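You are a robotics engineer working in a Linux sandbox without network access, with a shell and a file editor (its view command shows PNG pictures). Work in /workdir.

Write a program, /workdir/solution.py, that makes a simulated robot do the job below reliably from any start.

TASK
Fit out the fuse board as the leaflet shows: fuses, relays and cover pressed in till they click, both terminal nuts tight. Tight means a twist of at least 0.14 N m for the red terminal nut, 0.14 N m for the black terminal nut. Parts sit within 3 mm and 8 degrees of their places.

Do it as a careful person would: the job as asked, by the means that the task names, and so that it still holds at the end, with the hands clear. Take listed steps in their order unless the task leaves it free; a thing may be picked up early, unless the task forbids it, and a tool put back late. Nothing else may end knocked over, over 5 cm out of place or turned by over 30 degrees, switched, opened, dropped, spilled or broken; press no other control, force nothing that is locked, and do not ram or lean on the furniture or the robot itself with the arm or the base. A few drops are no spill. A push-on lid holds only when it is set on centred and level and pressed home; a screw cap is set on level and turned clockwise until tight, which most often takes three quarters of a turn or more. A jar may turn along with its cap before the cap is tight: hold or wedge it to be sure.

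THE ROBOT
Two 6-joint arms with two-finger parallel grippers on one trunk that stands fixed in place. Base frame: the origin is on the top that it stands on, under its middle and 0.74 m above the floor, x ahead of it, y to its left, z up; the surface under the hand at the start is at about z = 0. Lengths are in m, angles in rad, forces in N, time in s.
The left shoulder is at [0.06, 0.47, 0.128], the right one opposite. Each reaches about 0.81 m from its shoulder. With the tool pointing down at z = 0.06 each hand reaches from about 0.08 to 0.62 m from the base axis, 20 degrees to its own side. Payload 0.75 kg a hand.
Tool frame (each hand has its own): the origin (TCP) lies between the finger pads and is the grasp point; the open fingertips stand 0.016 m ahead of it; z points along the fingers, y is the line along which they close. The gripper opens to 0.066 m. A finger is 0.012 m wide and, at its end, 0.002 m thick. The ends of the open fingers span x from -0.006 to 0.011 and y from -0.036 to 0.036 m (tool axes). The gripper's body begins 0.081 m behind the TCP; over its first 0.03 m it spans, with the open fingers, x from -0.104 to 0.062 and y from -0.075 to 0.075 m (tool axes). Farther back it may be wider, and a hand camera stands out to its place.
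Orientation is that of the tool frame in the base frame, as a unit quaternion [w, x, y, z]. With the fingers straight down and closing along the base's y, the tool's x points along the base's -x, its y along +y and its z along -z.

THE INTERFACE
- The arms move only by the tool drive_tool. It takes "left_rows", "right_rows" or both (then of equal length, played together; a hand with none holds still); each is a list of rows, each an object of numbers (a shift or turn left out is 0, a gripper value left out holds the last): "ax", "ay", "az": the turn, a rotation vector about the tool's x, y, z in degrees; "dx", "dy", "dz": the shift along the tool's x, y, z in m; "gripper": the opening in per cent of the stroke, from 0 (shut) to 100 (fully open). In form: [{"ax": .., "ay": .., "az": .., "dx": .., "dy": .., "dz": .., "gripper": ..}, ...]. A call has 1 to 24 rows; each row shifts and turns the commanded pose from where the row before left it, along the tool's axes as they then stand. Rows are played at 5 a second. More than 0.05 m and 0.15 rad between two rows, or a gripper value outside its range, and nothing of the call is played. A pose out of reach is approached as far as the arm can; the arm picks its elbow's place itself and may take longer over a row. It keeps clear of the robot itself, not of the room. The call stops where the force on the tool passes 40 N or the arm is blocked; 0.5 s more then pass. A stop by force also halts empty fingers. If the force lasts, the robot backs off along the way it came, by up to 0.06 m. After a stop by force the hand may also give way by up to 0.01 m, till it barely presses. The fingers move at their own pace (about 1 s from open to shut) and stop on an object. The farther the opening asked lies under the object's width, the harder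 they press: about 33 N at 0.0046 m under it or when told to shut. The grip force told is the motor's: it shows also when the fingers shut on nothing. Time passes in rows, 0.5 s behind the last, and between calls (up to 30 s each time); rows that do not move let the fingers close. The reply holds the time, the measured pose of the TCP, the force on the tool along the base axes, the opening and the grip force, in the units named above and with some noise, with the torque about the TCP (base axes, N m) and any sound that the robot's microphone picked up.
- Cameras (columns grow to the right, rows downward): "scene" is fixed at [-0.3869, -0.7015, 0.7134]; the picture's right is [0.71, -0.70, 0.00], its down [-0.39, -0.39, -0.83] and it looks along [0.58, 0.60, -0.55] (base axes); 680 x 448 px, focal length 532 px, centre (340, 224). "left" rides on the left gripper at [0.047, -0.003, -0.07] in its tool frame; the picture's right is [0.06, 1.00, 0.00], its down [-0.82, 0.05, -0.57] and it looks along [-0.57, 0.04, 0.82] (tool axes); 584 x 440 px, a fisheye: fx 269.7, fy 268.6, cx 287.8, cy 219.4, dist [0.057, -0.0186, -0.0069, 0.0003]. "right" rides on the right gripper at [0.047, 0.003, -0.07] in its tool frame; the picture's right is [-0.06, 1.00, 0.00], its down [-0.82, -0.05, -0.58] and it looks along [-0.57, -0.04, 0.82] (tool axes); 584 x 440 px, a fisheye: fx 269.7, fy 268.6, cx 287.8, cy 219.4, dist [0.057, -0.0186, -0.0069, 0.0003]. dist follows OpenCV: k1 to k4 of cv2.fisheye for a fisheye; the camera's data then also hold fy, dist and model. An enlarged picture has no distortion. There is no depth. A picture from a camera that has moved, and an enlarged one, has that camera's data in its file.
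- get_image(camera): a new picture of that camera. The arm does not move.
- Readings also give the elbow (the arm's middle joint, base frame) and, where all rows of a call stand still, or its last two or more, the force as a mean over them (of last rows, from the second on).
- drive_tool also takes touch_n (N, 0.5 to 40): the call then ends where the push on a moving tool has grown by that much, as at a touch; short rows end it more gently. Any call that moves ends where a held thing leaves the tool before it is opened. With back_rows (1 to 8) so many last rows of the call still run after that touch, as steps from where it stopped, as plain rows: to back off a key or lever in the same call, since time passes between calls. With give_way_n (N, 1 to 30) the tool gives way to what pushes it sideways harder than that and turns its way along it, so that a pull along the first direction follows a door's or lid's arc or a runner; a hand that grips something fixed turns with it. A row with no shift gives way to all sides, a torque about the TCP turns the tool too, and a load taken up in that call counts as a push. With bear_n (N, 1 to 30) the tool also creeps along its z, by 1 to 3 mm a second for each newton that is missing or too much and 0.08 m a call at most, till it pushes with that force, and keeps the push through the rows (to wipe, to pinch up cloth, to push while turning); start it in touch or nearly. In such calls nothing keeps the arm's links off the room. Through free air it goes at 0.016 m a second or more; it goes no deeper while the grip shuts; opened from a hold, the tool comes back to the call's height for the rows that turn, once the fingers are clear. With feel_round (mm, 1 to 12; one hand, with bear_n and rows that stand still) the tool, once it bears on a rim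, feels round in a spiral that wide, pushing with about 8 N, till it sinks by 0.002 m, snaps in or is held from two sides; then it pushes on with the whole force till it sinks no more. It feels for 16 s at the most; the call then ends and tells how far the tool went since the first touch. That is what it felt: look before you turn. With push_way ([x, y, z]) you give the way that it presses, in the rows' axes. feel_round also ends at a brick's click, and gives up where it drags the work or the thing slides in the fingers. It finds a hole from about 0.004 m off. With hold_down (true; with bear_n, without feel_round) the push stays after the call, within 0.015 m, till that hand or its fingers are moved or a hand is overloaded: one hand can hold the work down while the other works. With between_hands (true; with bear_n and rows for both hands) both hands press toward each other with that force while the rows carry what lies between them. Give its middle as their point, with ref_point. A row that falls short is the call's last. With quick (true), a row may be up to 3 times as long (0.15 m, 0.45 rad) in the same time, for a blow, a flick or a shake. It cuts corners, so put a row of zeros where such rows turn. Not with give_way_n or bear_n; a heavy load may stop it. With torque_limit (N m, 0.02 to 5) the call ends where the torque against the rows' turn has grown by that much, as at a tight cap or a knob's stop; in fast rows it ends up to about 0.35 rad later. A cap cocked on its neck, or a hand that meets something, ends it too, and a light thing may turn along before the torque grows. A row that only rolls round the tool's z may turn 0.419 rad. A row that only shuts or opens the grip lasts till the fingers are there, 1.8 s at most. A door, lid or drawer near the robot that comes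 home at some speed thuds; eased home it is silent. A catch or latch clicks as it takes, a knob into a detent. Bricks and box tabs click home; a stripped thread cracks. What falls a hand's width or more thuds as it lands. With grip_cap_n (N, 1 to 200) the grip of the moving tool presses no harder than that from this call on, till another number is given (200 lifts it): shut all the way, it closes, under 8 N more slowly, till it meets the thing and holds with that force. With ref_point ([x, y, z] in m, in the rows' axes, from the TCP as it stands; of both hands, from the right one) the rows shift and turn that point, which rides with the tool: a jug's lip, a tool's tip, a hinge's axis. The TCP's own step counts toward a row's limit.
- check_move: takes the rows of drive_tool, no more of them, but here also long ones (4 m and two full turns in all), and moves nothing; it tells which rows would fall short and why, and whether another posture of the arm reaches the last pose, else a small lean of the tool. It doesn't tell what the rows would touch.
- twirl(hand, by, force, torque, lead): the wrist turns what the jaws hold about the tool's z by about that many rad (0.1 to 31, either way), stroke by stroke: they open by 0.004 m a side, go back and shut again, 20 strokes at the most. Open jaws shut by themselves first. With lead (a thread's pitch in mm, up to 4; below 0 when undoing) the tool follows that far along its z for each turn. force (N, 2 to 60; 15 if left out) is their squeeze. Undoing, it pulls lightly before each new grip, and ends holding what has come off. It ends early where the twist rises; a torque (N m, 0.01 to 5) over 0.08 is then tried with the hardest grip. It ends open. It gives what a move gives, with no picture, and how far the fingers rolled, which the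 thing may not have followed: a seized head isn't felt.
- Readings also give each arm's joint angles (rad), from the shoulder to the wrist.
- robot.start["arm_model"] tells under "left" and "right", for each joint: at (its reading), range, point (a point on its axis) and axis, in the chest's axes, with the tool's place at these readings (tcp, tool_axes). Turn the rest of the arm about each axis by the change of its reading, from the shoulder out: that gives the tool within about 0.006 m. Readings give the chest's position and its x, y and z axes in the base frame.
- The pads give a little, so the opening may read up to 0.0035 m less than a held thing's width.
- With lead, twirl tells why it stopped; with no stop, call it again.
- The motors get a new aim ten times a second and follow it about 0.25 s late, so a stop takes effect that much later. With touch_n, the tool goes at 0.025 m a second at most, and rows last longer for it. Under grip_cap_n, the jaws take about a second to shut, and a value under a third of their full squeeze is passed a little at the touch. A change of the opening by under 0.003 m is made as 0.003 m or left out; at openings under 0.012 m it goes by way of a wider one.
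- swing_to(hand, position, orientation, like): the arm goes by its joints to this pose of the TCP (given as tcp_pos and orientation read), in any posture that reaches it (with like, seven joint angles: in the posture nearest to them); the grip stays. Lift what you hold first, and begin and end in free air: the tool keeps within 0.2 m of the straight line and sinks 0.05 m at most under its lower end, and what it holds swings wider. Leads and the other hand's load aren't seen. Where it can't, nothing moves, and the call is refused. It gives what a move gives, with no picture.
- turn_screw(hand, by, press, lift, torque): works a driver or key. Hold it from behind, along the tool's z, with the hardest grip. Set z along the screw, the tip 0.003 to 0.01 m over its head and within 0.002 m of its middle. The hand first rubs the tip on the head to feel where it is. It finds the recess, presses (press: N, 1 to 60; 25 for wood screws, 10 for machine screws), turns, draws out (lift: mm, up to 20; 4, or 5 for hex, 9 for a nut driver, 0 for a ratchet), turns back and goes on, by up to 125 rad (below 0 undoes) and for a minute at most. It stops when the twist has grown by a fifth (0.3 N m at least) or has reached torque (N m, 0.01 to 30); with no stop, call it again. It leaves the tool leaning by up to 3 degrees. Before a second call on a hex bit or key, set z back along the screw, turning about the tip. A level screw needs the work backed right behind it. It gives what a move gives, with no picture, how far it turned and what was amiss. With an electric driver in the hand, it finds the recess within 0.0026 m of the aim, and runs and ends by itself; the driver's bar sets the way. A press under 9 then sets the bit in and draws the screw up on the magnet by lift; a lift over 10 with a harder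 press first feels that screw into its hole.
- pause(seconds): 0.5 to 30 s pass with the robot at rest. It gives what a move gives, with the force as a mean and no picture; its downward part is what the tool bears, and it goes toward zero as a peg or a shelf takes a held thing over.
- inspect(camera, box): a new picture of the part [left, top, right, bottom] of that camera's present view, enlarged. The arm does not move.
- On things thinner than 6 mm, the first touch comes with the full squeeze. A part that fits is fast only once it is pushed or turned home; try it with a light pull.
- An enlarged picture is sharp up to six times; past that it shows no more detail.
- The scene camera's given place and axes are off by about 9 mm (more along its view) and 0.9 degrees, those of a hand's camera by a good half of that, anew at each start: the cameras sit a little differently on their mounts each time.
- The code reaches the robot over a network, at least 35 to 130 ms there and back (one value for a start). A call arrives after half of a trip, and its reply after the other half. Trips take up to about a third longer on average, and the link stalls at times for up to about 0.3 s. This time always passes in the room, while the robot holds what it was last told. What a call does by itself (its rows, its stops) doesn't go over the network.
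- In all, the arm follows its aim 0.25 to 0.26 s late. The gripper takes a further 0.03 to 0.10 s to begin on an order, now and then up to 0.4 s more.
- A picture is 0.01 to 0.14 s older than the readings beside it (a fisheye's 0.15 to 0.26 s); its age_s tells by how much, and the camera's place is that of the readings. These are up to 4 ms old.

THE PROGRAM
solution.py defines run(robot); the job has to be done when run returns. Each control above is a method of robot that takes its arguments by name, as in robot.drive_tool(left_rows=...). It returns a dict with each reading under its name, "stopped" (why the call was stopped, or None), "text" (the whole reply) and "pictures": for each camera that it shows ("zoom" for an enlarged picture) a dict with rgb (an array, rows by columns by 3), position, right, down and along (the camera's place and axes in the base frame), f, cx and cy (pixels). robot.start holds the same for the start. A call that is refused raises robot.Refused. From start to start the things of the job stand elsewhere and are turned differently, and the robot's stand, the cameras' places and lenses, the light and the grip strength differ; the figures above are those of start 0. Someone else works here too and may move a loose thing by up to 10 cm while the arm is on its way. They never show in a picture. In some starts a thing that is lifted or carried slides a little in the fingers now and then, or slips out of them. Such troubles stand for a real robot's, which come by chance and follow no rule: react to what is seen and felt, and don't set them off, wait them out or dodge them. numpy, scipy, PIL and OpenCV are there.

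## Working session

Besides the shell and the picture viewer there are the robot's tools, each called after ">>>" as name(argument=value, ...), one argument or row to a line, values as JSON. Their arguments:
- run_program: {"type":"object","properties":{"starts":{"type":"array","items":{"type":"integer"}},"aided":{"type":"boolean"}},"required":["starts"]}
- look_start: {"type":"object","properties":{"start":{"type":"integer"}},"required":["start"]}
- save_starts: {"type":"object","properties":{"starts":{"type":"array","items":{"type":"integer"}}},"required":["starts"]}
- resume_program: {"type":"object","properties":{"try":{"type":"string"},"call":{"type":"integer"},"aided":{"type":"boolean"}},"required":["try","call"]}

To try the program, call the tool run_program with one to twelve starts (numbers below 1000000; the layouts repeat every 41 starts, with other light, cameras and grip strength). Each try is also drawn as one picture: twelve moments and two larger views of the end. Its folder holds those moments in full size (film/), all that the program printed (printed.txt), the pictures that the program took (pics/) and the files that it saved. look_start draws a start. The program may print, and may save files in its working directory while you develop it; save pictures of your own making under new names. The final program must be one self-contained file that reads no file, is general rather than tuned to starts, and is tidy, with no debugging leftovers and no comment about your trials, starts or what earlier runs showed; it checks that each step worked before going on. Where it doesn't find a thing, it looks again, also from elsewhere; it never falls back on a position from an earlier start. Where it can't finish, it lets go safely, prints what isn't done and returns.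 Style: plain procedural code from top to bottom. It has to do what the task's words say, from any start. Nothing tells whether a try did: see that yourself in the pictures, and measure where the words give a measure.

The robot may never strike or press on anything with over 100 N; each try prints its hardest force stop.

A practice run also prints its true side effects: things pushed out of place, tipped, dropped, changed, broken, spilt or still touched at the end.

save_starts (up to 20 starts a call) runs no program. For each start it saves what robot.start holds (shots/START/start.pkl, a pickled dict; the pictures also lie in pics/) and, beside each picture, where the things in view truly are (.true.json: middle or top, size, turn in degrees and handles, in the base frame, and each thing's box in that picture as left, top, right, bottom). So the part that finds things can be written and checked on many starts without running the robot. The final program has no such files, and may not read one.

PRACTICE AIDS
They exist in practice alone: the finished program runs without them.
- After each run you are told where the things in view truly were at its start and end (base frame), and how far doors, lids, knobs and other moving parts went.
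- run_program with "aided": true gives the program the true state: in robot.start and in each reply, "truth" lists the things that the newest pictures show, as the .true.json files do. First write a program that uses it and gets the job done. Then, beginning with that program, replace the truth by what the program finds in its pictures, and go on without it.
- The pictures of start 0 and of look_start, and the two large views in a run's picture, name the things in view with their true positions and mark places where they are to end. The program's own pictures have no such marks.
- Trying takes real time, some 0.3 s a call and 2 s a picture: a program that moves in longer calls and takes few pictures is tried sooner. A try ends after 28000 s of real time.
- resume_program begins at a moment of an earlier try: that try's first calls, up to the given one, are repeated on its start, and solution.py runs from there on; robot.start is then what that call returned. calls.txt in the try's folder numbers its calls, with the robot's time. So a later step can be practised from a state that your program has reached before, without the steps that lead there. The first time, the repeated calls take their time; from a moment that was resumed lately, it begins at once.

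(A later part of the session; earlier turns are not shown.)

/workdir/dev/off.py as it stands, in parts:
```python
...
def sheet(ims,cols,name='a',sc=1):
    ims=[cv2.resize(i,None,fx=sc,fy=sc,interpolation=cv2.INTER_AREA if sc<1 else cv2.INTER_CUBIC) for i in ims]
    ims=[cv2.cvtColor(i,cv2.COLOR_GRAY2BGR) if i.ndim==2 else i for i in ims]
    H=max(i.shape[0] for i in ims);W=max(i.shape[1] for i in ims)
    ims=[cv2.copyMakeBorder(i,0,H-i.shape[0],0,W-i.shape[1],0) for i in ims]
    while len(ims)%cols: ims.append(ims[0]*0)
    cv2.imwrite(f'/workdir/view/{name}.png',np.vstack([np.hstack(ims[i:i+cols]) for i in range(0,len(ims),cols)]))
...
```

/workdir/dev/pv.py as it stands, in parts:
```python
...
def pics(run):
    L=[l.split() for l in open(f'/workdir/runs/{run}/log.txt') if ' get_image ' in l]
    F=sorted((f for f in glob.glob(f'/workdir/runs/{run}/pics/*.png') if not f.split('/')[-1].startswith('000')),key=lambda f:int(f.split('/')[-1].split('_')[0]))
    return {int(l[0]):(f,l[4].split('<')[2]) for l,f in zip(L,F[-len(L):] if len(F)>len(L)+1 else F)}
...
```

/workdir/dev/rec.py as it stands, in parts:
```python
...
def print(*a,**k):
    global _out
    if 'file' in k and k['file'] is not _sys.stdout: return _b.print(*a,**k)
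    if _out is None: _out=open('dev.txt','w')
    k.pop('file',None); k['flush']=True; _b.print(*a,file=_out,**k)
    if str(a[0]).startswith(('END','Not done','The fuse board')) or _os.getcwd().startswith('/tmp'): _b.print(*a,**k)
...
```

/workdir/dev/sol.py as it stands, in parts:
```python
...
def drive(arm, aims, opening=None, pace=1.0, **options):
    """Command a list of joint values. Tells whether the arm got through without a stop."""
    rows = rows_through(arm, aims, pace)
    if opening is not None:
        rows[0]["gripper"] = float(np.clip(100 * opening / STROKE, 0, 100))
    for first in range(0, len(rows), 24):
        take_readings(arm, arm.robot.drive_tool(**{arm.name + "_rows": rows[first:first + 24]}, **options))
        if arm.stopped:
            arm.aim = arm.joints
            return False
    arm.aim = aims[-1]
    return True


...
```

View /workdir/runs/037_start1/film.png

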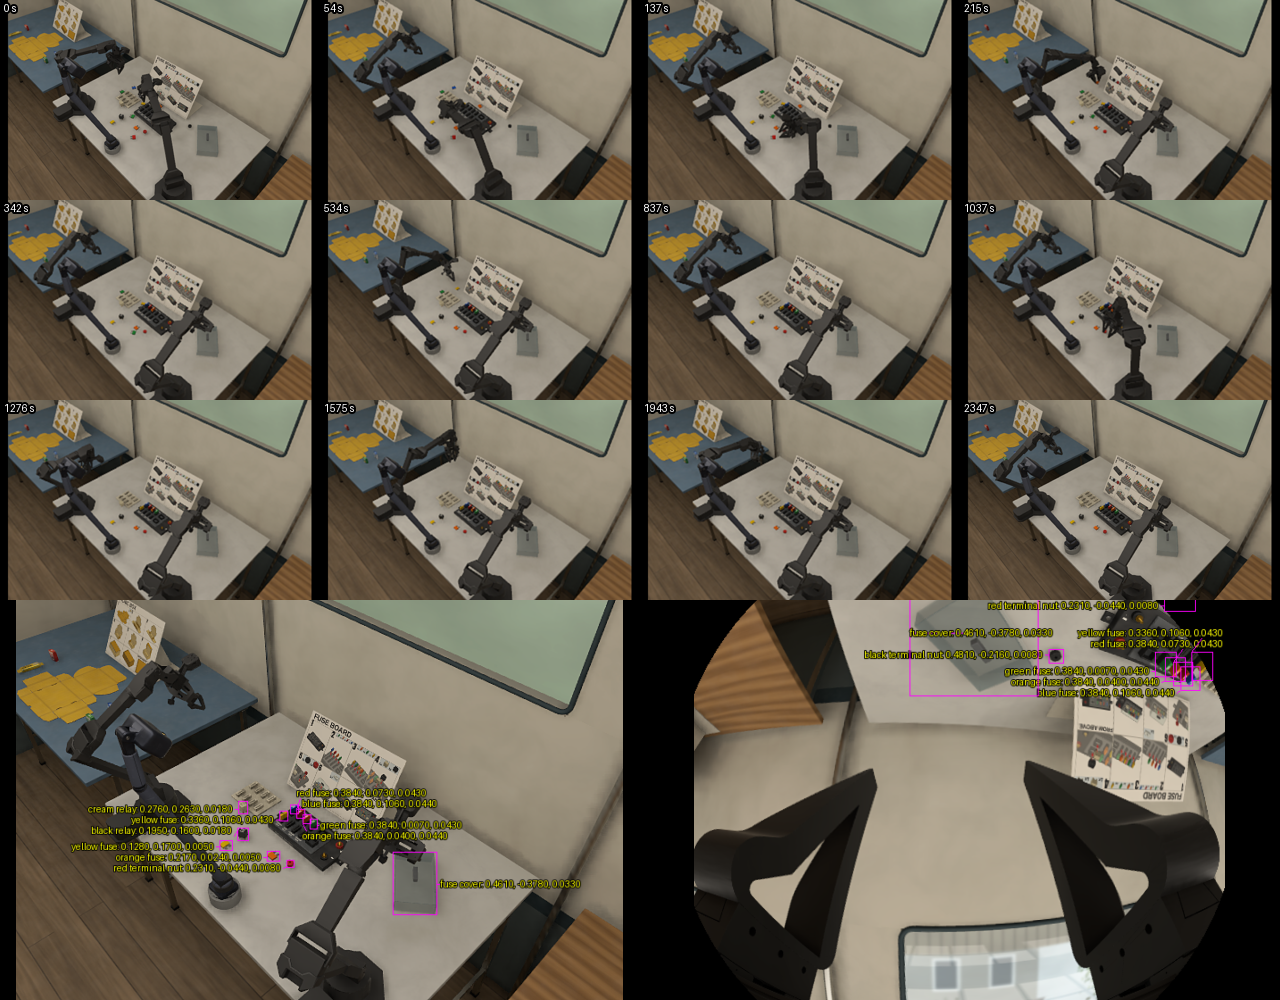

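```bash
cd /workdir/runs; sed -n '/^PART 4.*209/,/^PART 4.*243/p' 037_start7/dev.txt | cut -c1-200; sed -n '/^PART 4.*243/,+4p' 037_start7/dev.txt | cut -c1-200; awk '$1>=222 && $1<=243' 037_start7/log.txt | grep -v check_move | sed 's/drive_tool//; s/<fit_part//; s/<g//g' | cut -c1-300; echo;  sed -n '/^PART 7.*513/,/^PART 7.*551/p' 037_start6/dev.txt | cut -c1-200; awk '$1>=532 && $1<=551' 037_start6/log.txt | grep -v check_move | sed 's/drive_tool//; s/<fit_part//; s/<g//g'| cut -c1-400
```

```text
PART 4 yellow fuse 209@386
  exam 213@393 (array([406.47, 140.28,   4.5 ]), 'zaxis', array([0.03, 1.  , 0.  ]), 'sure', 0.13)
  pick 213@393 left cost 5.5 [171.2   -0.    55.63 -14.44   0.     9.66] 0.041
    inhand 224@411 1.0 [-0.13 -0.    0.41  1.02  0.05  0.38]
    refit [-0.1   0.01  0.06  0.69 -0.56  0.25] w 0.0279
    inhand 227@419 1.0 [-0.23 -2.54 -0.36  4.15 -0.32  0.29]
    inhand 229@420 1.0 [ 0.01 -0.   -0.05  0.    0.03 -0.19]
    board [-0.44  0.31  0.18]
    lined 233@426 [ 0.2  -0.15  0.36  0.31 -1.61 13.85] 4 
    crept 234@427 [-0.22 -0.    0.22 -0.68  0.65  8.59] 4 
    pressed 239@434 [ -2.24   3.5   -0.37 -16.35  -7.16 -24.77] 4 
    crept 240@438 [ -2.38   3.62  -0.6  -17.26  -7.26  25.86] 4 
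Setback with the yellow fuse: it has slipped out of the fingers.
  RECOVER 241@438
CK 243 
PART 4 yellow fuse 243@441
PART 4 yellow fuse 243@441
  search 247@446 57 missing []
  exam 257@466 (array([293.38,  59.52,  52.2 ]), 'zaxis', array([-0.08,  0.07, -0.99]), 'sure', 0.01)
  stage [ -0.   -90.01  -0.   175.   100.     4.5 ] cpu 6
  pick 268@466 left cost 5.0 [  0.   -70.01   0.    12.33   0.   -10.87] 0.041
222 408.9  left set_fingers<pick_up<fetch {'left_rows': 1, 'grip_cap_n': 200} [0.4154, 0.1507, 0.032] [1.5, 0.0, 0.8] [0.04, -0.07, 0.1] 0.0279 []
223 410.7  left glide<pick_up<fetch {'left_rows': 6} [0.4121, 0.1514, 0.0718] [1.2, -0.6, -0.9] [0.05, -0.01, -0.09] 0.0279 []
224 410.7 get_image left look<look<pick_up<fetch {'camera': 'left'}     
225 416.6  left travel<put_in {'left_rows': 24} [0.3063, 0.1005, 0.1227] [6.7, -5.7, -1.6] [-0.07, 0.2, -0.08] 0.0277 []
226 418.8  left travel<put_in {'left_rows': 8} [0.2903, 0.0775, 0.0995] [-2.1, 2.2, -1.2] [0.01, -0.03, 0.03] 0.0277 []
227 418.8 get_image left look<look<line_up<put_in {'camera': 'left'}     
228 420.5  left glide<line_up<put_in {'left_rows': 4} [0.2925, 0.0808, 0.0845] [-0.3, 1.3, 0.3] [-0.02, 0.06, 0.03] 0.0277 []
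229 420.5 get_image left look<look<line_up<put_in {'camera': 'left'}     
230 421.9  left glide<line_up<put_in {'left_rows': 3} [0.2886, 0.0797, 0.081] [-1.1, -0.1, -1.4] [-0.07, -0.17, 0.06] 0.0277 []
231 423.2  left glide<line_up<put_in {'left_rows': 3} [0.2916, 0.0804, 0.0808] [0.4, -1.0, 1.0] [0.09, 0.1, -0.12] 0.0277 []
232 424.4  left glide<line_up<put_in {'left_rows': 3} [0.2919, 0.0811, 0.0798] [2.1, -2.7, -0.4] [0.02, -0.18, 0.03] 0.0277 []
233 425.7  left glide<line_up<put_in {'left_rows': 3} [0.2888, 0.0808, 0.0789] [2.0, -2.6, -0.9] [0.06, -0.04, -0.05] 0.0277 []
234 427.4  left creep<put_in {'left_rows': 5} [0.2913, 0.0816, 0.0739] [-1.6, 2.5, 1.5] [-0.11, 0.09, -0.01] 0.0277 []
235 429.1  left press_home<put_in {'left_rows': 5} [0.2916, 0.0804, 0.07] [-1.1, 0.3, 12.6] [-0.18, -0.13, -0.01] 0.0277 []
236 430.1  left press_home<put_in {'left_rows': 2} [0.2917, 0.0818, 0.0685] [-0.4, 1.4, 16.0] [-0.23, -0.2, 0.09] 0.0277 []
237 431.2  left press_home<put_in {'left_rows': 2} [0.2916, 0.0826, 0.0676] [2.3, -3.1, 18.7] [-0.32, -0.11, 0.12] 0.0277 []
238 432.7  left press_home<put_in {'left_rows': 2} [0.284, 0.096, 0.0419] [-0.8, 1.6, 1.3] [-0.07, 0.07, 0.0] 0.0 ['stopped in row 2 (left hand): the held thing left the tool; the commanded pose is now the measured one']
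239 433.5  left press_home<put_in {'left_rows': 1} [0.284, 0.096, 0.0419] [-1.6, 2.1, -0.1] [-0.06, 0.02, 0.05] 0.0 []
240 438.2  left creep<put_in {'left_rows': 20} [0.2824, 0.0971, 0.0924] [0.1, -1.0, -1.5] [-0.03, 0.1, 0.02] 0.0 []
241 438.2 get_image left look<look<line_up<put_in {'camera': 'left'}     
242 439.6  left set_fingers<free_hands<persist<run<run {'left_rows': 1, 'grip_cap_n': 200} [0.2821, 0.0966, 0.0928] [1.6, -3.6, -0.7] [0.07, -0.02, -0.07] 0.041 []
243 441.2  left glide<free_hands<persist {'left_rows': 5} [0.2802, 0.0981, 0.12] [0.1, 0.1, -0.4] [0.09, 0.03, -0.04] 0.041 []

PART 7 orange fuse 513@841
  exam 518@854 (array([ 63.73, 163.8 ,   4.5 ]), 'zaxis', array([-0.47,  0.88,  0.  ]), 'sure', 0.15)
  pick 519@854 left cost 6.9 [171.2   -0.    55.63 -14.4    0.    12.16] 0.041
    inhand 529@869 0.96 [ 0.13  0.   -0.62  0.52  0.02  1.47]
    refit [ 0.93  0.01 -0.14  0.45 -0.57 -1.73] w 0.0279
    inhand 533@876 1.0 [-0.    0.    0.07 -0.18 -0.08  0.8 ]
    inhand 535@878 1.0 [ 0.01  0.   -0.   -0.01 -0.01  0.09]
    board [-0.32 -0.17  0.94]
    lined 539@883 [ 0.23  0.3  -0.12 -1.47 -0.95 15.34] 7 
    crept 540@884 [-0.35 -0.19  0.   -0.9   0.84  9.59] 7 
    felt 542@903 [ 0.49 -3.07 -2.04 -2.21  0.54  2.22] 7 stopped in row 2 (left hand): the force on the tool changed 
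    pressed 547@909 [ -0.16  -1.52  -2.09  -7.7    0.04 -11.63] 7 
    crept 548@913 [-0.32 -1.06 -2.01 -9.4   0.15 25.24] 6 
Setback with the orange fuse: it has slipped out of the fingers.
  RECOVER 549@913
CK 551 
PART 7 orange fuse 551@916
532 876.2  left travel<put_in {'left_rows': 6} [0.2379, -0.0764, 0.0871] [-2.4, 4.4, -1.3] [-0.21, -0.07, 0.1] 0.0279 []
533 876.2 get_image left look<look<line_up<put_in {'camera': 'left'}     
534 877.6  left glide<line_up<put_in {'left_rows': 3} [0.2377, -0.0772, 0.081] [-0.9, 1.8, -0.7] [0.08, 0.0, -0.05] 0.0279 []
535 877.6 get_image left look<look<line_up<put_in {'camera': 'left'}     
536 879.0  left glide<line_up<put_in {'left_rows': 3} [0.2384, -0.0782, 0.0756] [0.6, -1.7, -1.0] [-0.11, -0.09, 0.04] 0.0279 []
537 880.2  left glide<line_up<put_in {'left_rows': 3} [0.2397, -0.0756, 0.0723] [3.2, -6.9, -0.8] [0.15, 0.13, -0.06] 0.0279 []
538 881.4  left glide<line_up<put_in {'left_rows': 3} [0.2383, -0.0747, 0.0761] [-1.6, 1.8, -2.0] [-0.14, -0.09, 0.15] 0.0279 []
539 882.6  left glide<line_up<put_in {'left_rows': 3} [0.238, -0.0746, 0.0761] [-1.5, 2.6, -2.7] [-0.22, -0.1, 0.1] 0.0279 []
540 884.4  left creep<put_in {'left_rows': 6} [0.24, -0.0751, 0.0703] [-2.7, 6.0, 0.3] [-0.12, -0.04, 0.11] 0.0279 []
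541 902.0  left feel_round<put_in<<lambda> {'left_rows': 2, 'bear_n': 9, 'feel_round': 4, 'push_way': [-0.5904059927358783, -0.006939829007226069, 0.8070765778505238]} [0.2406, -0.0733, 0.0623] [3.5, -10.3, 8.8] [-0.13, -0.11, 0.08] 0.0279 ['the left tool went since the first touch: [-0.0003, 0.0042, -0.0081]']
542 903.1  left feel_round<put_in<<lambda> {'left_rows': 6, 'touch_n': 0.5} [0.2406, -0.0733, 0.0623] [-0.6, 2.0, 1.1] [0.09, 0.03, 0.08] 0.0279 ["stopped in row 2 (left hand): the force on the tool changed by as much as was asked; the commanded pose now lies on the row's line, as far along as the tool got"]
543 904.7  left press_home<put_in {'left_rows': 5} [0.2407, -0.0733, 0.0623] [0.3, 1.0, 11.2] [-0.36, -0.01, 0.08] 0.0279 []
544 905.9  left press_home<put_in {'left_rows': 3} [0.2406, -0.073, 0.061] [0.5, -4.4, 14.8] [-0.44, -0.27, 0.15] 0.0279 []
545 906.9  left press_home<put_in {'left_rows': 2} [0.2407, -0.0726, 0.0606] [1.4, -4.2, 20.3] [-0.46, -0.07, 0.17] 0.0279 []
546 907.9  left press_home<put_in {'left_rows': 2} [0.2408, -0.0702, 0.0549] [1.4, -5.8, 20.4] [-0.53, -0.16, 0.2] 0.0283 []
547 909.1  left press_home<put_in {'left_rows': 3} [0.2402, -0.0681, 0.0489] [0.4, -2.0, -3.3] [-0.09, -0.19, 0.14] 0.0243 []
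548 912.9  left creep<put_in {'left_rows': 16} [0.2397, -0.0666, 0.0859] [1.2, -2.6, -2.3] [0.09, -0.03, -0.05] 0.0243 ['heard: pop']
549 912.9 get_image left look<look<line_up<put_in {'camera': 'left'}     
550 914.0  left set_fingers<free_hands<persist<run<run {'left_rows': 1, 'grip_cap_n': 200} [0.2396, -0.0656, 0.0856] [-1.3, 3.8, -2.3] [-0.17, -0.08, 0.15] 0.0413 []
551 915.6  left glide<free_hands<persist {'left_rows': 5} [0.2397, -0.0666, 0.1117] [1.7, -5.1, 1.1] [0.18, 0.08, -0.08] 0.0413 []
```

```bash
cd /workdir/dev; cat pv.py; cat t37.py | head -40; cat t22.py | head -20
```

```text
"""pv.py RUN n n ... (two numbers with a dash: range): contact sheet of the program's pictures, by call number. -z: zoom on the fingers"""
from off import *
import sys,json
def pics(run):
    L=[l.split() for l in open(f'/workdir/runs/{run}/log.txt') if ' get_image ' in l]
    F=sorted((f for f in glob.glob(f'/workdir/runs/{run}/pics/*.png') if not f.split('/')[-1].startswith('000')),key=lambda f:int(f.split('/')[-1].split('_')[0]))
    return {int(l[0]):(f,l[4].split('<')[2]) for l,f in zip(L,F[-len(L):] if len(F)>len(L)+1 else F)}
def view_of(run,n,job):
    f,_=pics(run)[n]; pic=json.load(open(f[:-4]+'.json')); pic['rgb']=cv2.imread(f)[...,::-1]; arm=job.arms['right' in f]
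    w=[l for l in open(f'/workdir/runs/{run}/log.txt') if ' drive_tool '+arm.name in l and int(l.split()[0])<n][-1]
    arm.width=float(w.split('] ')[3].split()[0]); v=make_view(arm,pic); arm.joints=v.joints; v.balanced=balanced(job,v); v.blobs={}; return v
if __name__=='__main__':
    ims=[]; z='-z' in sys.argv
    for a in sys.argv[1:]:
        if a=='-z': continue
        if 'start' in a: P=pics(a); continue
        lo,hi=(int(x) for x in (a.split('-')*2)[:2])
        for n in P:
            if lo<=n<=hi:
                im=(255*(cv2.imread(P[n][0])/255)**.6).astype(np.uint8)
                im=cv2.resize(im[70:240,180:405],None,fx=1.6,fy=1.6,interpolation=cv2.INTER_CUBIC) if z else im[:340,52:532].copy()
                cv2.putText(im,f"{n} {P[n][1]}",(5,20),0,.6,(0,255,255),2); ims.append(im)
    sheet(ims,4 if z else 3)
from pv import *
from t22 import ck
def wire(im,v,pose,solid,col,sc,o):
    C=box_corners(solid); u=(pixels_of(v,carry(pose,C))-o+.5)*sc
    for i in range(8):
        for j in range(i):
            if (C[i]!=C[j]).sum()==1: cv2.line(im,tuple((u[i]*16).astype(int)),tuple((u[j]*16).astype(int)),col,1,16,4)
def crop(v,P,r=60,sc=3):
    o=pixels_of(v,P[None,:3,3])[0].astype(int)-r
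    im=np.pad(bgr(v,.8),((200,200),(200,200),(0,0)))[o[1]+200:o[1]+200+2*r,o[0]+200:o[0]+200+2*r]
    return cv2.resize(im,None,fx=sc,fy=sc,interpolation=cv2.INTER_CUBIC),o
if __name__=='__main__':
  run='033_start23'; J=ck(run,387); p=J.parts[5]; print(p.pose); ims=[]
  for n in [n for n in pics(run) if 357<n<420][:8]:
    v=view_of(run,n,J); im,o=crop(v,p.pose)
    for s in FUSE.solids: wire(im,v,p.pose,s,(255,0,255),3,o)
    for s in RACK_SOLIDS: wire(im,v,J.board,s,(255,100,0),3,o)
    ims.append(im)
  sheet(ims,3,sc=1.3)
from off import *
import io
def ck(run,n):
    K=dict(F=FUSE,R=RELAY,N=NUT,C=COVER)
    class U(pickle.Unpickler):
        def persistent_load(s,k): return K.get(k)
    return U(open(f'/workdir/runs/{run}/ck{n}.pkl','rb')).load()
if __name__=='__main__':
  J=ck('025_start2',225)
  for run in ('025_start2','026_start2'):
    st,D=pickle.load(open(f'/workdir/runs/{run}/views.pkl','rb')); job,V,st=load(f'/workdir/runs/{run}/views.pkl')
    for v,d in zip(V,D):
        if d['n']<215 or d['n']==229: continue
        v.arm.errors=d['errors']; place_view(v); T=tool_pose(v.arm,v.joints)
        g=search_edges(NUT_HOLE,[shift(z=.005 if d['n']>220 else .03)@J.seat],(v,v.grey,v.free*0+1),24)[0]
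        f=fit_edges(NUT_HOLE,g,[(v,v.grey,v.free*0+1)],[4,3,2,2],np.r_[[1e-4]*3,.004,.004,.02],.05)
        o=v.pose[:3,3]; r=unit(carry(f.pose,np.array([[0,0,.006]]))[0]-o); t=(J.seat[:2,3]-o[:2])@r[:2]/(r[:2]@r[:2])
        print(d['n'],round(f.share,2),'by axis',(o+t*r-J.seat[:3,3])*1000-[0,0,6],'by size',(f.pose[:3,3]-J.seat[:3,3])*1000,'tcp',(T[:3,3]-J.seat[:3,3])*1000,round(v.joints[5],2))
```

```bash
cd /workdir/dev; python3 pv.py -z 037_start7 224-247 037_start6 529-549; ls ../runs/037_start6/film | head -20; grep -h -A3 "crept" ../runs/03[0-7]_start*/dev.txt ../runs/030_start*/printed.txt 2>/dev/null | grep -E "crept|felt|pressed" | cut -c1-90 | head -150
```

```text
00_0s.png
01_37s.png
02_89s.png
03_138s.png
04_212s.png
05_294s.png
06_456s.png
07_631s.png
08_779s.png
09_913s.png
10_1124s.png
11_1281s.png
    crept 151@319 [-0.28  0.04 -0.22  0.3   1.    8.73] 0 
    pressed 155@323 [-0.55  0.54  0.15  1.    0.87 -0.39] 1 
    crept 89@180 [ 0.17 -0.49  0.05  1.89 -0.02  9.62] 0 
    felt 90@189 [ 0.97 -0.95 -0.78  0.52 -0.25  0.5 ] 1 stopped in row 2 (left hand): it s
    crept 171@284 [-0.09 -0.37  0.46 -0.63 -0.12  8.83] 1 
    pressed 174@287 [-0.09 -0.61  0.79 -0.88  0.01  0.44] 2 
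    crept 550@629 [ 0.03 -0.14 -0.14  0.79 -0.31  5.52] 2 
    crept 68@128 [ 0.32 -0.05  0.43  0.3  -0.97  9.54] 0 
    felt 69@139 [-0.69  2.66 -0.25 -1.5  -0.59  1.31] 1 stopped in row 2 (left hand): it s
    crept 91@176 [ 0.27 -0.43 -0.02  1.8   0.04  9.67] 1 
    felt 92@193 [-0.39 -2.21 -0.99 -0.94  0.21 -0.55] 2 stopped in row 2 (left hand): it s
    crept 119@232 [-0.33  0.15  0.15  1.04 -1.02  8.73] 2 
    pressed 122@236 [-0.3   0.19 -0.06  0.91 -0.97 -0.55] 3 
    crept 161@281 [ 0.38 -0.33 -0.09 -0.44  1.3  10.58] 3 
    felt 162@285 [ 0.77 -0.55 -0.17  1.32 -0.29  3.84] 3 stopped in row 2 (right hand): it
    crept 129@231 [ 0.11 -0.33 -0.06  0.98  0.27  9.32] 0 
    felt 130@240 [ 0.75 -1.48 -0.44  1.06  0.03  0.75] 1 stopped in row 2 (left hand): it 
    crept 161@284 [ 0.01  0.58  0.41 -0.98  0.49 11.18] 1 
    felt 162@295 [-0.13  0.76 -0.4  -1.7  -0.03 -0.61] 2 stopped in row 2 (left hand): it 
    crept 69@127 [-0.28  0.27 -0.04  0.6  -0.16  8.16] 0 
    pressed 72@131 [-0.62  0.53 -0.02  0.61  0.23 -0.23] 1 
    crept 139@199 [ 0.21  0.41 -0.14  0.52  0.41  9.33] 1 
    felt 140@210 [-0.72  2.8   0.56 -0.35  0.51 -0.04] 2 stopped in row 2 (left hand): it 
    crept 317@350 [ 0.13  0.21 -0.1   0.16  0.27  8.33] 2 
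    pressed 321@354 [ 0.11  0.23  0.05  0.55  0.76 -0.84] 3 
    crept 455@444 [ 0.18  0.07  0.39 -0.07  0.79  6.49] 3 
    crept 46@100 [ 0.14  0.04  0.12 -1.34  0.68  9.1 ] 0 
    felt 47@118 [ 1.46  0.45 -2.75 -1.33  0.55  0.23] 1 stopped in row 2 (left hand): it s
    crept 75@163 [-0.07  0.18  0.09 -0.91 -1.32 11.09] 1 
    felt 76@168 [ 0.52  1.49  0.33 -1.94 -1.6   5.04] 1 stopped in row 2 (right hand): it 
    pressed 79@172 [ 0.47  1.58  0.43 -1.76 -1.44 -0.26] 2 
    crept 128@258 [ 0.1  -0.37 -0.24  1.42 -0.62 10.56] 2 
    felt 129@271 [ 0.25 -1.27 -0.82  1.85 -0.56  0.75] 3 stopped in row 2 (left hand): it 
    crept 228@476 [-0.11  0.2   0.26 -1.11 -2.12  8.79] 3 
    pressed 231@480 [-0.31  0.32  0.17 -0.73 -2.16 -0.32] 4 
    crept 284@558 [ 0.2  -0.39 -0.1   1.61 -0.96  9.52] 4 
    felt 286@576 [-0.26 -1.66 -4.12  1.05 -0.69  2.75] 4 stopped in row 2 (left hand): the
    pressed 289@580 [ 0.05 -1.41 -4.27  1.23 -0.87  0.27] 5 
    crept 115@288 [-0.2  -0.32 -0.36 -0.64  1.42  6.96] 0 
    pressed 118@292 [-0.31 -0.25 -0.25 -0.97  1.65  0.65] 1 
    crept 214@370 [-0.17  0.29  0.15 -1.94 -1.37 10.29] 1 
    felt 215@385 [-2.08  2.91  1.97  0.89 -0.48  2.29] 1 stopped in row 2 (left hand): it 
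    pressed 218@388 [-2.23  2.92  2.01  1.37 -0.47 -1.19] 2 
    crept 273@464 [-0.05 -0.33 -0.05  0.62  0.73  9.45] 2 
    felt 274@474 [ 1.29 -4.67  0.17  1.86 -0.1   3.52] 2 stopped in row 2 (left hand): it 
    pressed 278@479 [ 0.5  -4.86  1.13  0.23  0.36 -1.7 ] 3 
    crept 363@582 [-0.16 -0.02  0.31  0.67  0.66 10.11] 3 
    felt 365@600 [ 0.52 -1.68 -2.01  0.6   0.57 -1.25] 4 stopped in row 2 (left hand): the
    crept 414@671 [-0.06  0.25  0.13  0.71 -0.63 10.02] 4 
    felt 415@686 [-0.1   1.55 -2.46 -1.21 -0.61  2.61] 4 stopped in row 2 (left hand): it 
    pressed 418@689 [ 0.04  1.63 -2.35 -1.13 -0.26 -0.27] 5 
    crept 441@723 [-0.05  0.8  -0.19 -2.81 -0.66 11.39] 5 
    felt 442@726 [-0.17  2.25 -0.37 -4.36  0.06  5.47] 5 stopped in row 2 (left hand): it 
    pressed 447@732 [ 0.21  1.64 -0.1  -1.55 -0.27 -3.  ] 6 
    crept 510@824 [ 0.08  0.85 -0.03 -1.43  1.79  9.92] 6 
    felt 511@838 [ 0.94  1.27 -2.7  -1.31  1.89 -0.48] 7 stopped in row 2 (right hand): it
    crept 540@884 [-0.35 -0.19  0.   -0.9   0.84  9.59] 7 
    felt 542@903 [ 0.49 -3.07 -2.04 -2.21  0.54  2.22] 7 stopped in row 2 (left hand): the
    pressed 547@909 [ -0.16  -1.52  -2.09  -7.7    0.04 -11.63] 7 
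    crept 548@913 [-0.32 -1.06 -2.01 -9.4   0.15 25.24] 6 
    crept 626@1024 [ 0.12 -0.16 -0.04 -0.22 -1.69  8.62] 6 
    pressed 629@1027 [-0.15 -0.4  -0.13  0.78 -1.94  1.43] 7 
    pressed 642@1047 [  72.92   -0.18 -164.32   -1.68   -1.5    11.92] 7 
    pressed 652@1060 [-71.21  -0.67 164.87  26.59   0.9    4.33] 7 
    crept 84@162 [-0.27  0.01 -0.08 -0.69  0.76  8.53] 0 
    pressed 87@167 [-0.35 -0.18 -0.29 -0.59  0.75 -0.9 ] 1 
    crept 132@249 [ 0.33 -0.36 -0.04  0.61  1.39  9.86] 1 
    felt 133@258 [ 0.22 -0.05 -2.03  1.28  1.45  2.46] 1 stopped in row 2 (left hand): it 
    pressed 136@262 [ 0.26  0.16 -1.87  1.16  1.49 -0.03] 2 
    crept 166@314 [-0.05  0.33 -0.   -0.33  0.49 10.69] 2 
    felt 167@319 [ 0.49  1.34  0.33 -1.41  0.29  5.26] 2 stopped in row 2 (right hand): it
    pressed 171@323 [ 0.36  1.15 -0.04 -1.04  0.22 -0.02] 3 
    crept 203@376 [ 0.24 -0.55  0.08  0.7   1.31 11.44] 3 
    felt 204@379 [ 0.57 -1.94 -0.06  2.85  0.97  5.81] 3 stopped in row 2 (left hand): it 
    pressed 207@383 [ 0.45 -1.71  0.45  2.19  0.81  0.52] 4 
    crept 234@427 [-0.22 -0.    0.22 -0.68  0.65  8.59] 4 
    pressed 239@434 [ -2.24   3.5   -0.37 -16.35  -7.16 -24.77] 4 
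    crept 240@438 [ -2.38   3.62  -0.6  -17.26  -7.26  25.86] 4 
    crept 309@543 [-0.02 -0.15  0.02  0.35  0.64  9.41] 4 
    felt 310@554 [ 0.23 -2.15  0.25  0.92  0.41  0.49] 5 stopped in row 2 (left hand): it 
    crept 431@638 [ 0.16 -0.16 -0.02  0.65 -0.32  3.21] 5 
    pressed 436@643 [ 0.35 -0.83  0.05  5.28 -0.82 -5.1 ] 5 
    crept 437@647 [ 0.27 -1.12  0.12  6.49 -0.71 25.01] 5 
    crept 443@653 [ 0.19  0.12 -0.24 -1.14  0.7   6.7 ] 5 
    pressed 448@659 [  1.13  -1.56   0.11   8.29   1.02 -13.53] 5 
    crept 449@663 [ 1.17 -1.39  0.16  8.82  0.41 27.56] 5 
    crept 455@669 [ 0.03 -0.06  0.41  0.63  0.67  5.73] 5 
    pressed 460@675 [-0.87 -0.5  -1.3   1.79  1.88 -2.71] 5 
    crept 461@678 [-1.12 -0.76 -1.2   1.49  2.89 28.  ] 5 
    crept 605@855 [-0.09 -0.49  0.24  0.69  0.88  8.78] 5 
    pressed 609@859 [ 0.15 -0.82  0.23  0.66  1.03 -0.21] 6 
    crept 637@896 [-0.03 -0.2   0.07  0.08  0.88  9.09] 6 
    felt 638@910 [ 0.93 -1.8   1.4   0.98  0.28  0.79] 6 stopped in row 2 (left hand): it 
    pressed 641@914 [ 0.85 -1.58  1.95  0.2   0.44 -0.54] 7 
    crept 666@952 [ 0.2   0.43  0.05  0.16 -1.24  9.64] 7 
    felt 667@962 [-0.19  1.68  1.22 -1.99 -1.05  1.49] 8 stopped in row 2 (left hand): it 
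    crept 693@1000 [-0.09  0.57  0.04 -2.72 -0.34  4.44] 8 
    felt 694@1009 [-0.48  1.96 -0.35 -0.31 -0.1  -0.75] 9 stopped in row 2 (left hand): it
    crept 720@1053 [-0.13 -0.33  0.07 -0.33 -0.14  3.85] 9 
    felt 721@1063 [-1.61 -1.95  0.02 -0.61 -0.09 -1.05] 10 stopped in row 2 (right hand): 
    crept 744@1095 [-0.22  0.06  0.06 -0.27 -1.13  6.74] 10 
    crept 849@1339 [-0.15  0.04  0.24 -0.29 -1.08  7.07] 10 
    crept 937@1554 [ 0.23 -0.11 -0.27 -0.23 -0.92 -0.43] 10 
    pressed 941@1559 [ 0.31 -0.35 -0.26 -0.77 -0.71 -1.64] 11 
    crept 65@137 [-0.29  0.54  0.02 -0.66 -0.57  9.84] 0 
    felt 66@148 [-0.69  1.76 -0.75 -0.6  -0.63  2.67] 0 stopped in row 2 (left hand): it s
    pressed 68@150 [-0.73  2.08 -0.81 -0.71 -0.57  1.23] 1 
    crept 112@224 [ 0.22 -0.34  0.45  0.56  1.06 10.17] 1 
    felt 113@236 [ 0.29 -0.21  0.06  1.13  1.2   1.08] 2 stopped in row 2 (left hand): it 
    crept 155@330 [-0.15 -0.02  0.07 -0.3  -0.72  9.84] 2 
    felt 156@336 [ 0.25  0.94 -0.12 -2.25 -0.76  4.39] 2 stopped in row 2 (right hand): it
    pressed 160@342 [ 0.28  0.88  0.2  -1.35 -0.91 -0.31] 3 
    crept 200@416 [-0.02  0.1  -0.31  1.42  1.25  5.38] 3 
    pressed 205@422 [ 0.26  0.27 -0.73  0.19  2.86  0.11] 3 
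    crept 206@425 [ 0.17  0.49 -0.92  0.28  2.47 24.92] 3 
    crept 211@429 [-0.07 -0.    0.21 -0.36 -0.56  7.66] 3 
    pressed 216@435 [ 0.13  0.09 -0.22 -0.86 -1.44  0.3 ] 3 
    crept 217@438 [ 0.22  0.22 -0.11 -1.66 -2.12 27.23] 3 
    crept 225@446 [-0.17 -0.32 -0.33  2.16  0.5   9.22] 3 
    felt 227@465 [ 1.48 -3.11  4.03 -6.25  7.14 -1.45] 3 stopped in row 2 (left hand): the
    pressed 232@470 [ 1.   -3.21  5.   -6.14  6.78 -1.63] 3 
    crept 233@473 [ 0.85 -2.61  4.63 -7.74  5.16 23.07] 3 
    crept 260@520 [-0.04  0.27 -0.03 -0.32 -0.51  3.77] 3 
    pressed 265@525 [ 0.17  0.26 -0.22  0.28 -0.26 -0.04] 3 
    crept 266@528 [ 0.04  0.48 -0.25 -0.22 -0.18 24.66] 3 
    crept 271@533 [-0.12  0.29  0.04 -0.85 -0.4   5.37] 3 
    pressed 276@539 [-0.13  0.47  0.14 -2.56 -1.12 -1.51] 3 
    crept 277@542 [-0.23  0.95  0.35 -3.66 -0.9  24.2 ] 3 
    crept 284@549 [-0.07  0.12  0.14 -2.29  0.07  4.78] 3 
    pressed 289@554 [-0.09  0.62  0.23 -5.05 -0.69 -1.6 ] 3 
    crept 290@558 [-0.24  0.83  0.27 -5.45 -0.61 25.11] 3 
    crept 321@609 [ 0.16 -0.1   0.05  0.2   0.81  7.36] 3 
    pressed 326@614 [ 0.04 -0.09  0.71 -1.38  1.   -0.08] 3 
    crept 327@617 [ 0.1   0.05  0.96 -2.34  1.42 26.53] 3 
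    crept 334@624 [ 0.06 -0.03  0.04 -1.13 -0.49  8.02] 3 
    pressed 339@630 [ 0.15  0.14  0.42 -2.65 -1.11  0.03] 3 
    crept 340@632 [ 0.28  0.37  0.76 -3.49 -0.32 27.71] 3 
    crept 347@639 [ 0.28 -0.56  0.12  2.39  1.64 12.58] 3 
    felt 348@652 [ 0.26 -0.94  0.01  3.47  0.68 -0.74] 4 stopped in row 2 (left hand): it 
    crept 371@691 [ 0.25 -0.35 -0.21  0.32  0.41  9.63] 4 
    felt 372@700 [ 0.24 -1.21 -1.33  1.53  0.57  0.45] 5 stopped in row 2 (left hand): it 
    crept 413@767 [-0.1  -0.59  0.09  1.49  0.06 12.52] 5 
    felt 414@775 [ 1.43 -0.92 -0.71 -4.84 -3.71 -1.05] 5 stopped in row 2 (left hand): it 
    pressed 419@780 [ 1.64 -0.99 -1.16 -5.02 -3.86 -1.23] 5 
    crept 420@783 [ 1.28 -0.65 -1.09 -5.79 -5.23 24.8 ] 5 
    crept 425@788 [-0.11 -0.06  0.17 -0.35 -0.14  6.37] 5 
    pressed 430@794 [ 0.01 -0.21 -0.27 -0.02 -0.7  -0.61] 5 
    crept 431@797 [-0.25 -0.2  -0.5  -1.07 -2.32 26.89] 5 
    crept 436@801 [-0.09  0.01  0.3  -0.34 -0.23  6.08] 5 
    pressed 441@807 [-0.02  0.12  0.42 -0.88  0.12 -0.38] 5 
```

View /workdir/view/a.png

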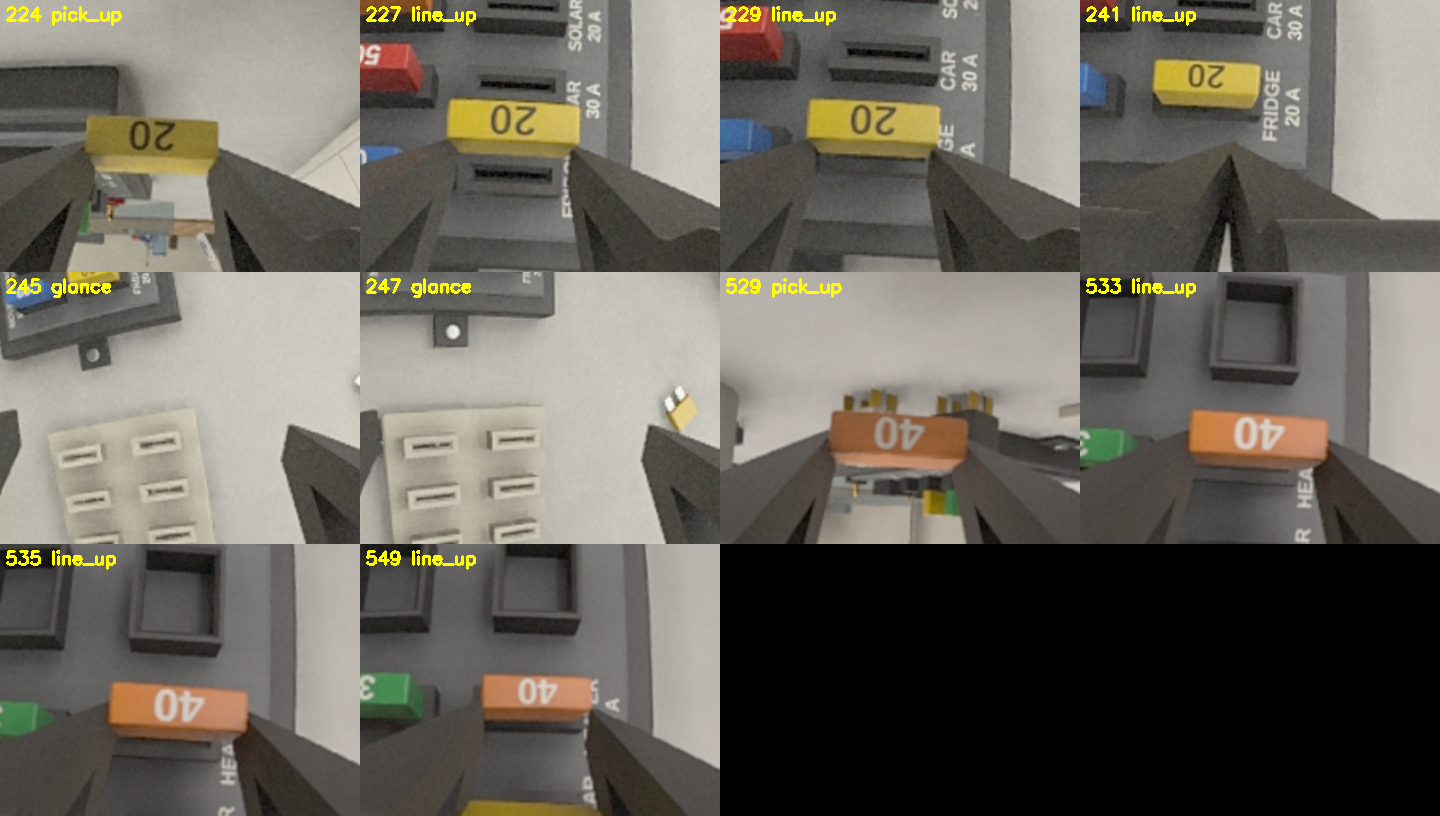

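```bash
cd /workdir/dev; cat t45.py; cat > t46.py <<'E'
from pv import *
import sys
ims=[]
for run,lo,hi in (('037_start1',146,215),('037_start7',471,600),('037_start6',280,291)):
    P=pics(run); ns=[n for n in P if lo<=n<=hi and P[n][1]=='pick_up']; print(run,ns)
    for n in ns[:5:2] if len(ns)>2 else ns:
        im=(255*(cv2.imread(P[n][0])/255)**.7).astype(np.uint8); im=cv2.resize(im[50:220,180:405],None,fx=1.6,fy=1.6,interpolation=cv2.INTER_CUBIC)
        cv2.putText(im,f"{run[4:]} {n}",(5,20),0,.6,(0,255,255),2); ims.append(im)
sheet(ims,4)
E
python3 t46.py; grep -h -B2 "not where" ../runs/037_start[167]/dev.txt | cut -c1-150 | head -30
```

```text
from t37 import *
import re,sys
run=sys.argv[1]; k=int(sys.argv[2]); ims=[]
cks=sorted(int(re.findall(r'\d+',f)[0]) for f in os.listdir(f'/workdir/runs/{run}') if f.startswith('ck'))
for c,nx in zip(cks,cks[1:]):
    J=ck(run,nx); p=J.parts[k]; J0=ck(run,c)
    if len(p.failed_grips)<=len(J0.parts[k].failed_grips): continue
    n=[n for n,(f,w) in pics(run).items() if c<n<=nx and w=='pick_up'][-1]
    v=view_of(run,n,J); arm=v.arm; im,o=crop(v,p.pose,70,3); T=p.failed_grips[-1]
    for s in p.kind.solids: wire(im,v,p.pose,s,(255,0,255),3,o)
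    for s in RACK_SOLIDS[1:]: wire(im,v,J.board,s,(255,100,0),3,o)
    for x in np.arange(-60,61,10): wire(im,v,J.board,box(-135,x,5,5,0,20),(255,100,0),3,o)
    for P in finger_points(v.width,np.array([0,.005,.01]),np.linspace(0,1,5)): dots(im,pixels_of(v,carry(T,P)),(0,0,255),1.5,3,o)
    ims.append(im); R=tool_pose(arm,solve_joints(arm,T),NO_ERRORS)
    print(n,'pose',to_twist(inverse(J.board)@p.pose)*np.repeat([57.3,1000],3))
    for l in open(f'/workdir/runs/{run}/log.txt'):
        if n-1<=int(l.split()[0])<=nx and 'drive_tool' in l:
            a=re.findall(r'\[([^\]]*)\]',l.split('}')[1]); pos,F=(np.array(eval(x)) for x in a[:2])
            print('    tool-frame miss',(pos-R[:3,3])@R[:3,:3]*1000,'F',F@R[:3,:3],'Fz',F[2],l.split('] ')[3].split()[0])
sheet(ims,3)
037_start1 [154, 161, 175, 185, 195, 205, 215]
037_start7 [486, 501, 516, 531, 546, 561, 576, 591, 597]
037_start6 [291]
  exam 171@336 (array([175.  ,   2.53,   5.86]), 'zaxis', array([ 0.52, -0.85, -0.03]), 'sure', 0.14)
  pick 171@336 right cost 7.0 [168.06  -0.    64.51 -15.59   0.    10.59] 0.035
Setback with the green fuse: it is not where it was.
--
  exam 181@364 (array([175.23,   2.93,   4.5 ]), 'zaxis', array([ 0.5 , -0.87, -0.  ]), 'sure', 0.17)
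  pick 181@364 right cost 6.3 [  -0.   -144.01   -0.     14.44    0.      9.66] 0.035
Setback with the green fuse: it is not where it was.
--
  exam 191@391 (array([175.12,   3.02,   4.5 ]), 'zaxis', array([ 0.5 , -0.87, -0.  ]), 'sure', 0.17)
  pick 191@391 right cost 6.4 [  -0.   -144.01   -0.     14.44    0.      9.66] 0.035
Setback with the green fuse: it is not where it was.
--
  exam 201@418 (array([175.2 ,   2.21,   4.5 ]), 'zaxis', array([ 0.5 , -0.87, -0.  ]), 'sure', 0.17)
  pick 201@418 right cost 6.3 [  -0.   -144.01   -0.     14.44    0.      9.66] 0.035
Setback with the green fuse: it is not where it was.
--
  exam 284@488 (array([208.59, 107.28,  12.9 ]), 'zaxis', array([0.3 , 0.95, 0.03]), 'sure', 0.12)
  pick 287@488 left cost 9.7 [  -0.   -135.01   -0.     16.12    0.      5.52] 0.041
Setback with the green fuse: it is not where it was.
--
  exam 479@706 (array([122.35, 196.82,   4.5 ]), 'zaxis', array([0.74, 0.67, 0.  ]), 'sure', 0.15)
  pick 482@706 left cost 6.1 [171.2   -0.    55.63 -14.4    0.    12.16] 0.041
Setback with the green fuse: it is not where it was.
--
  exam 494@724 (array([122.43, 196.73,   4.5 ]), 'zaxis', array([0.74, 0.67, 0.  ]), 'sure', 0.16)
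  pick 497@724 left cost 6.1 [171.2   -0.    55.63 -14.4    0.    12.16] 0.041
Setback with the green fuse: it is not where it was.
--
  exam 509@741 (array([122.15, 196.54,   4.5 ]), 'zaxis', array([0.74, 0.67, 0.  ]), 'sure', 0.16)
  pick 512@741 left cost 6.1 [171.2   -0.    55.63 -14.4    0.    12.16] 0.041
```

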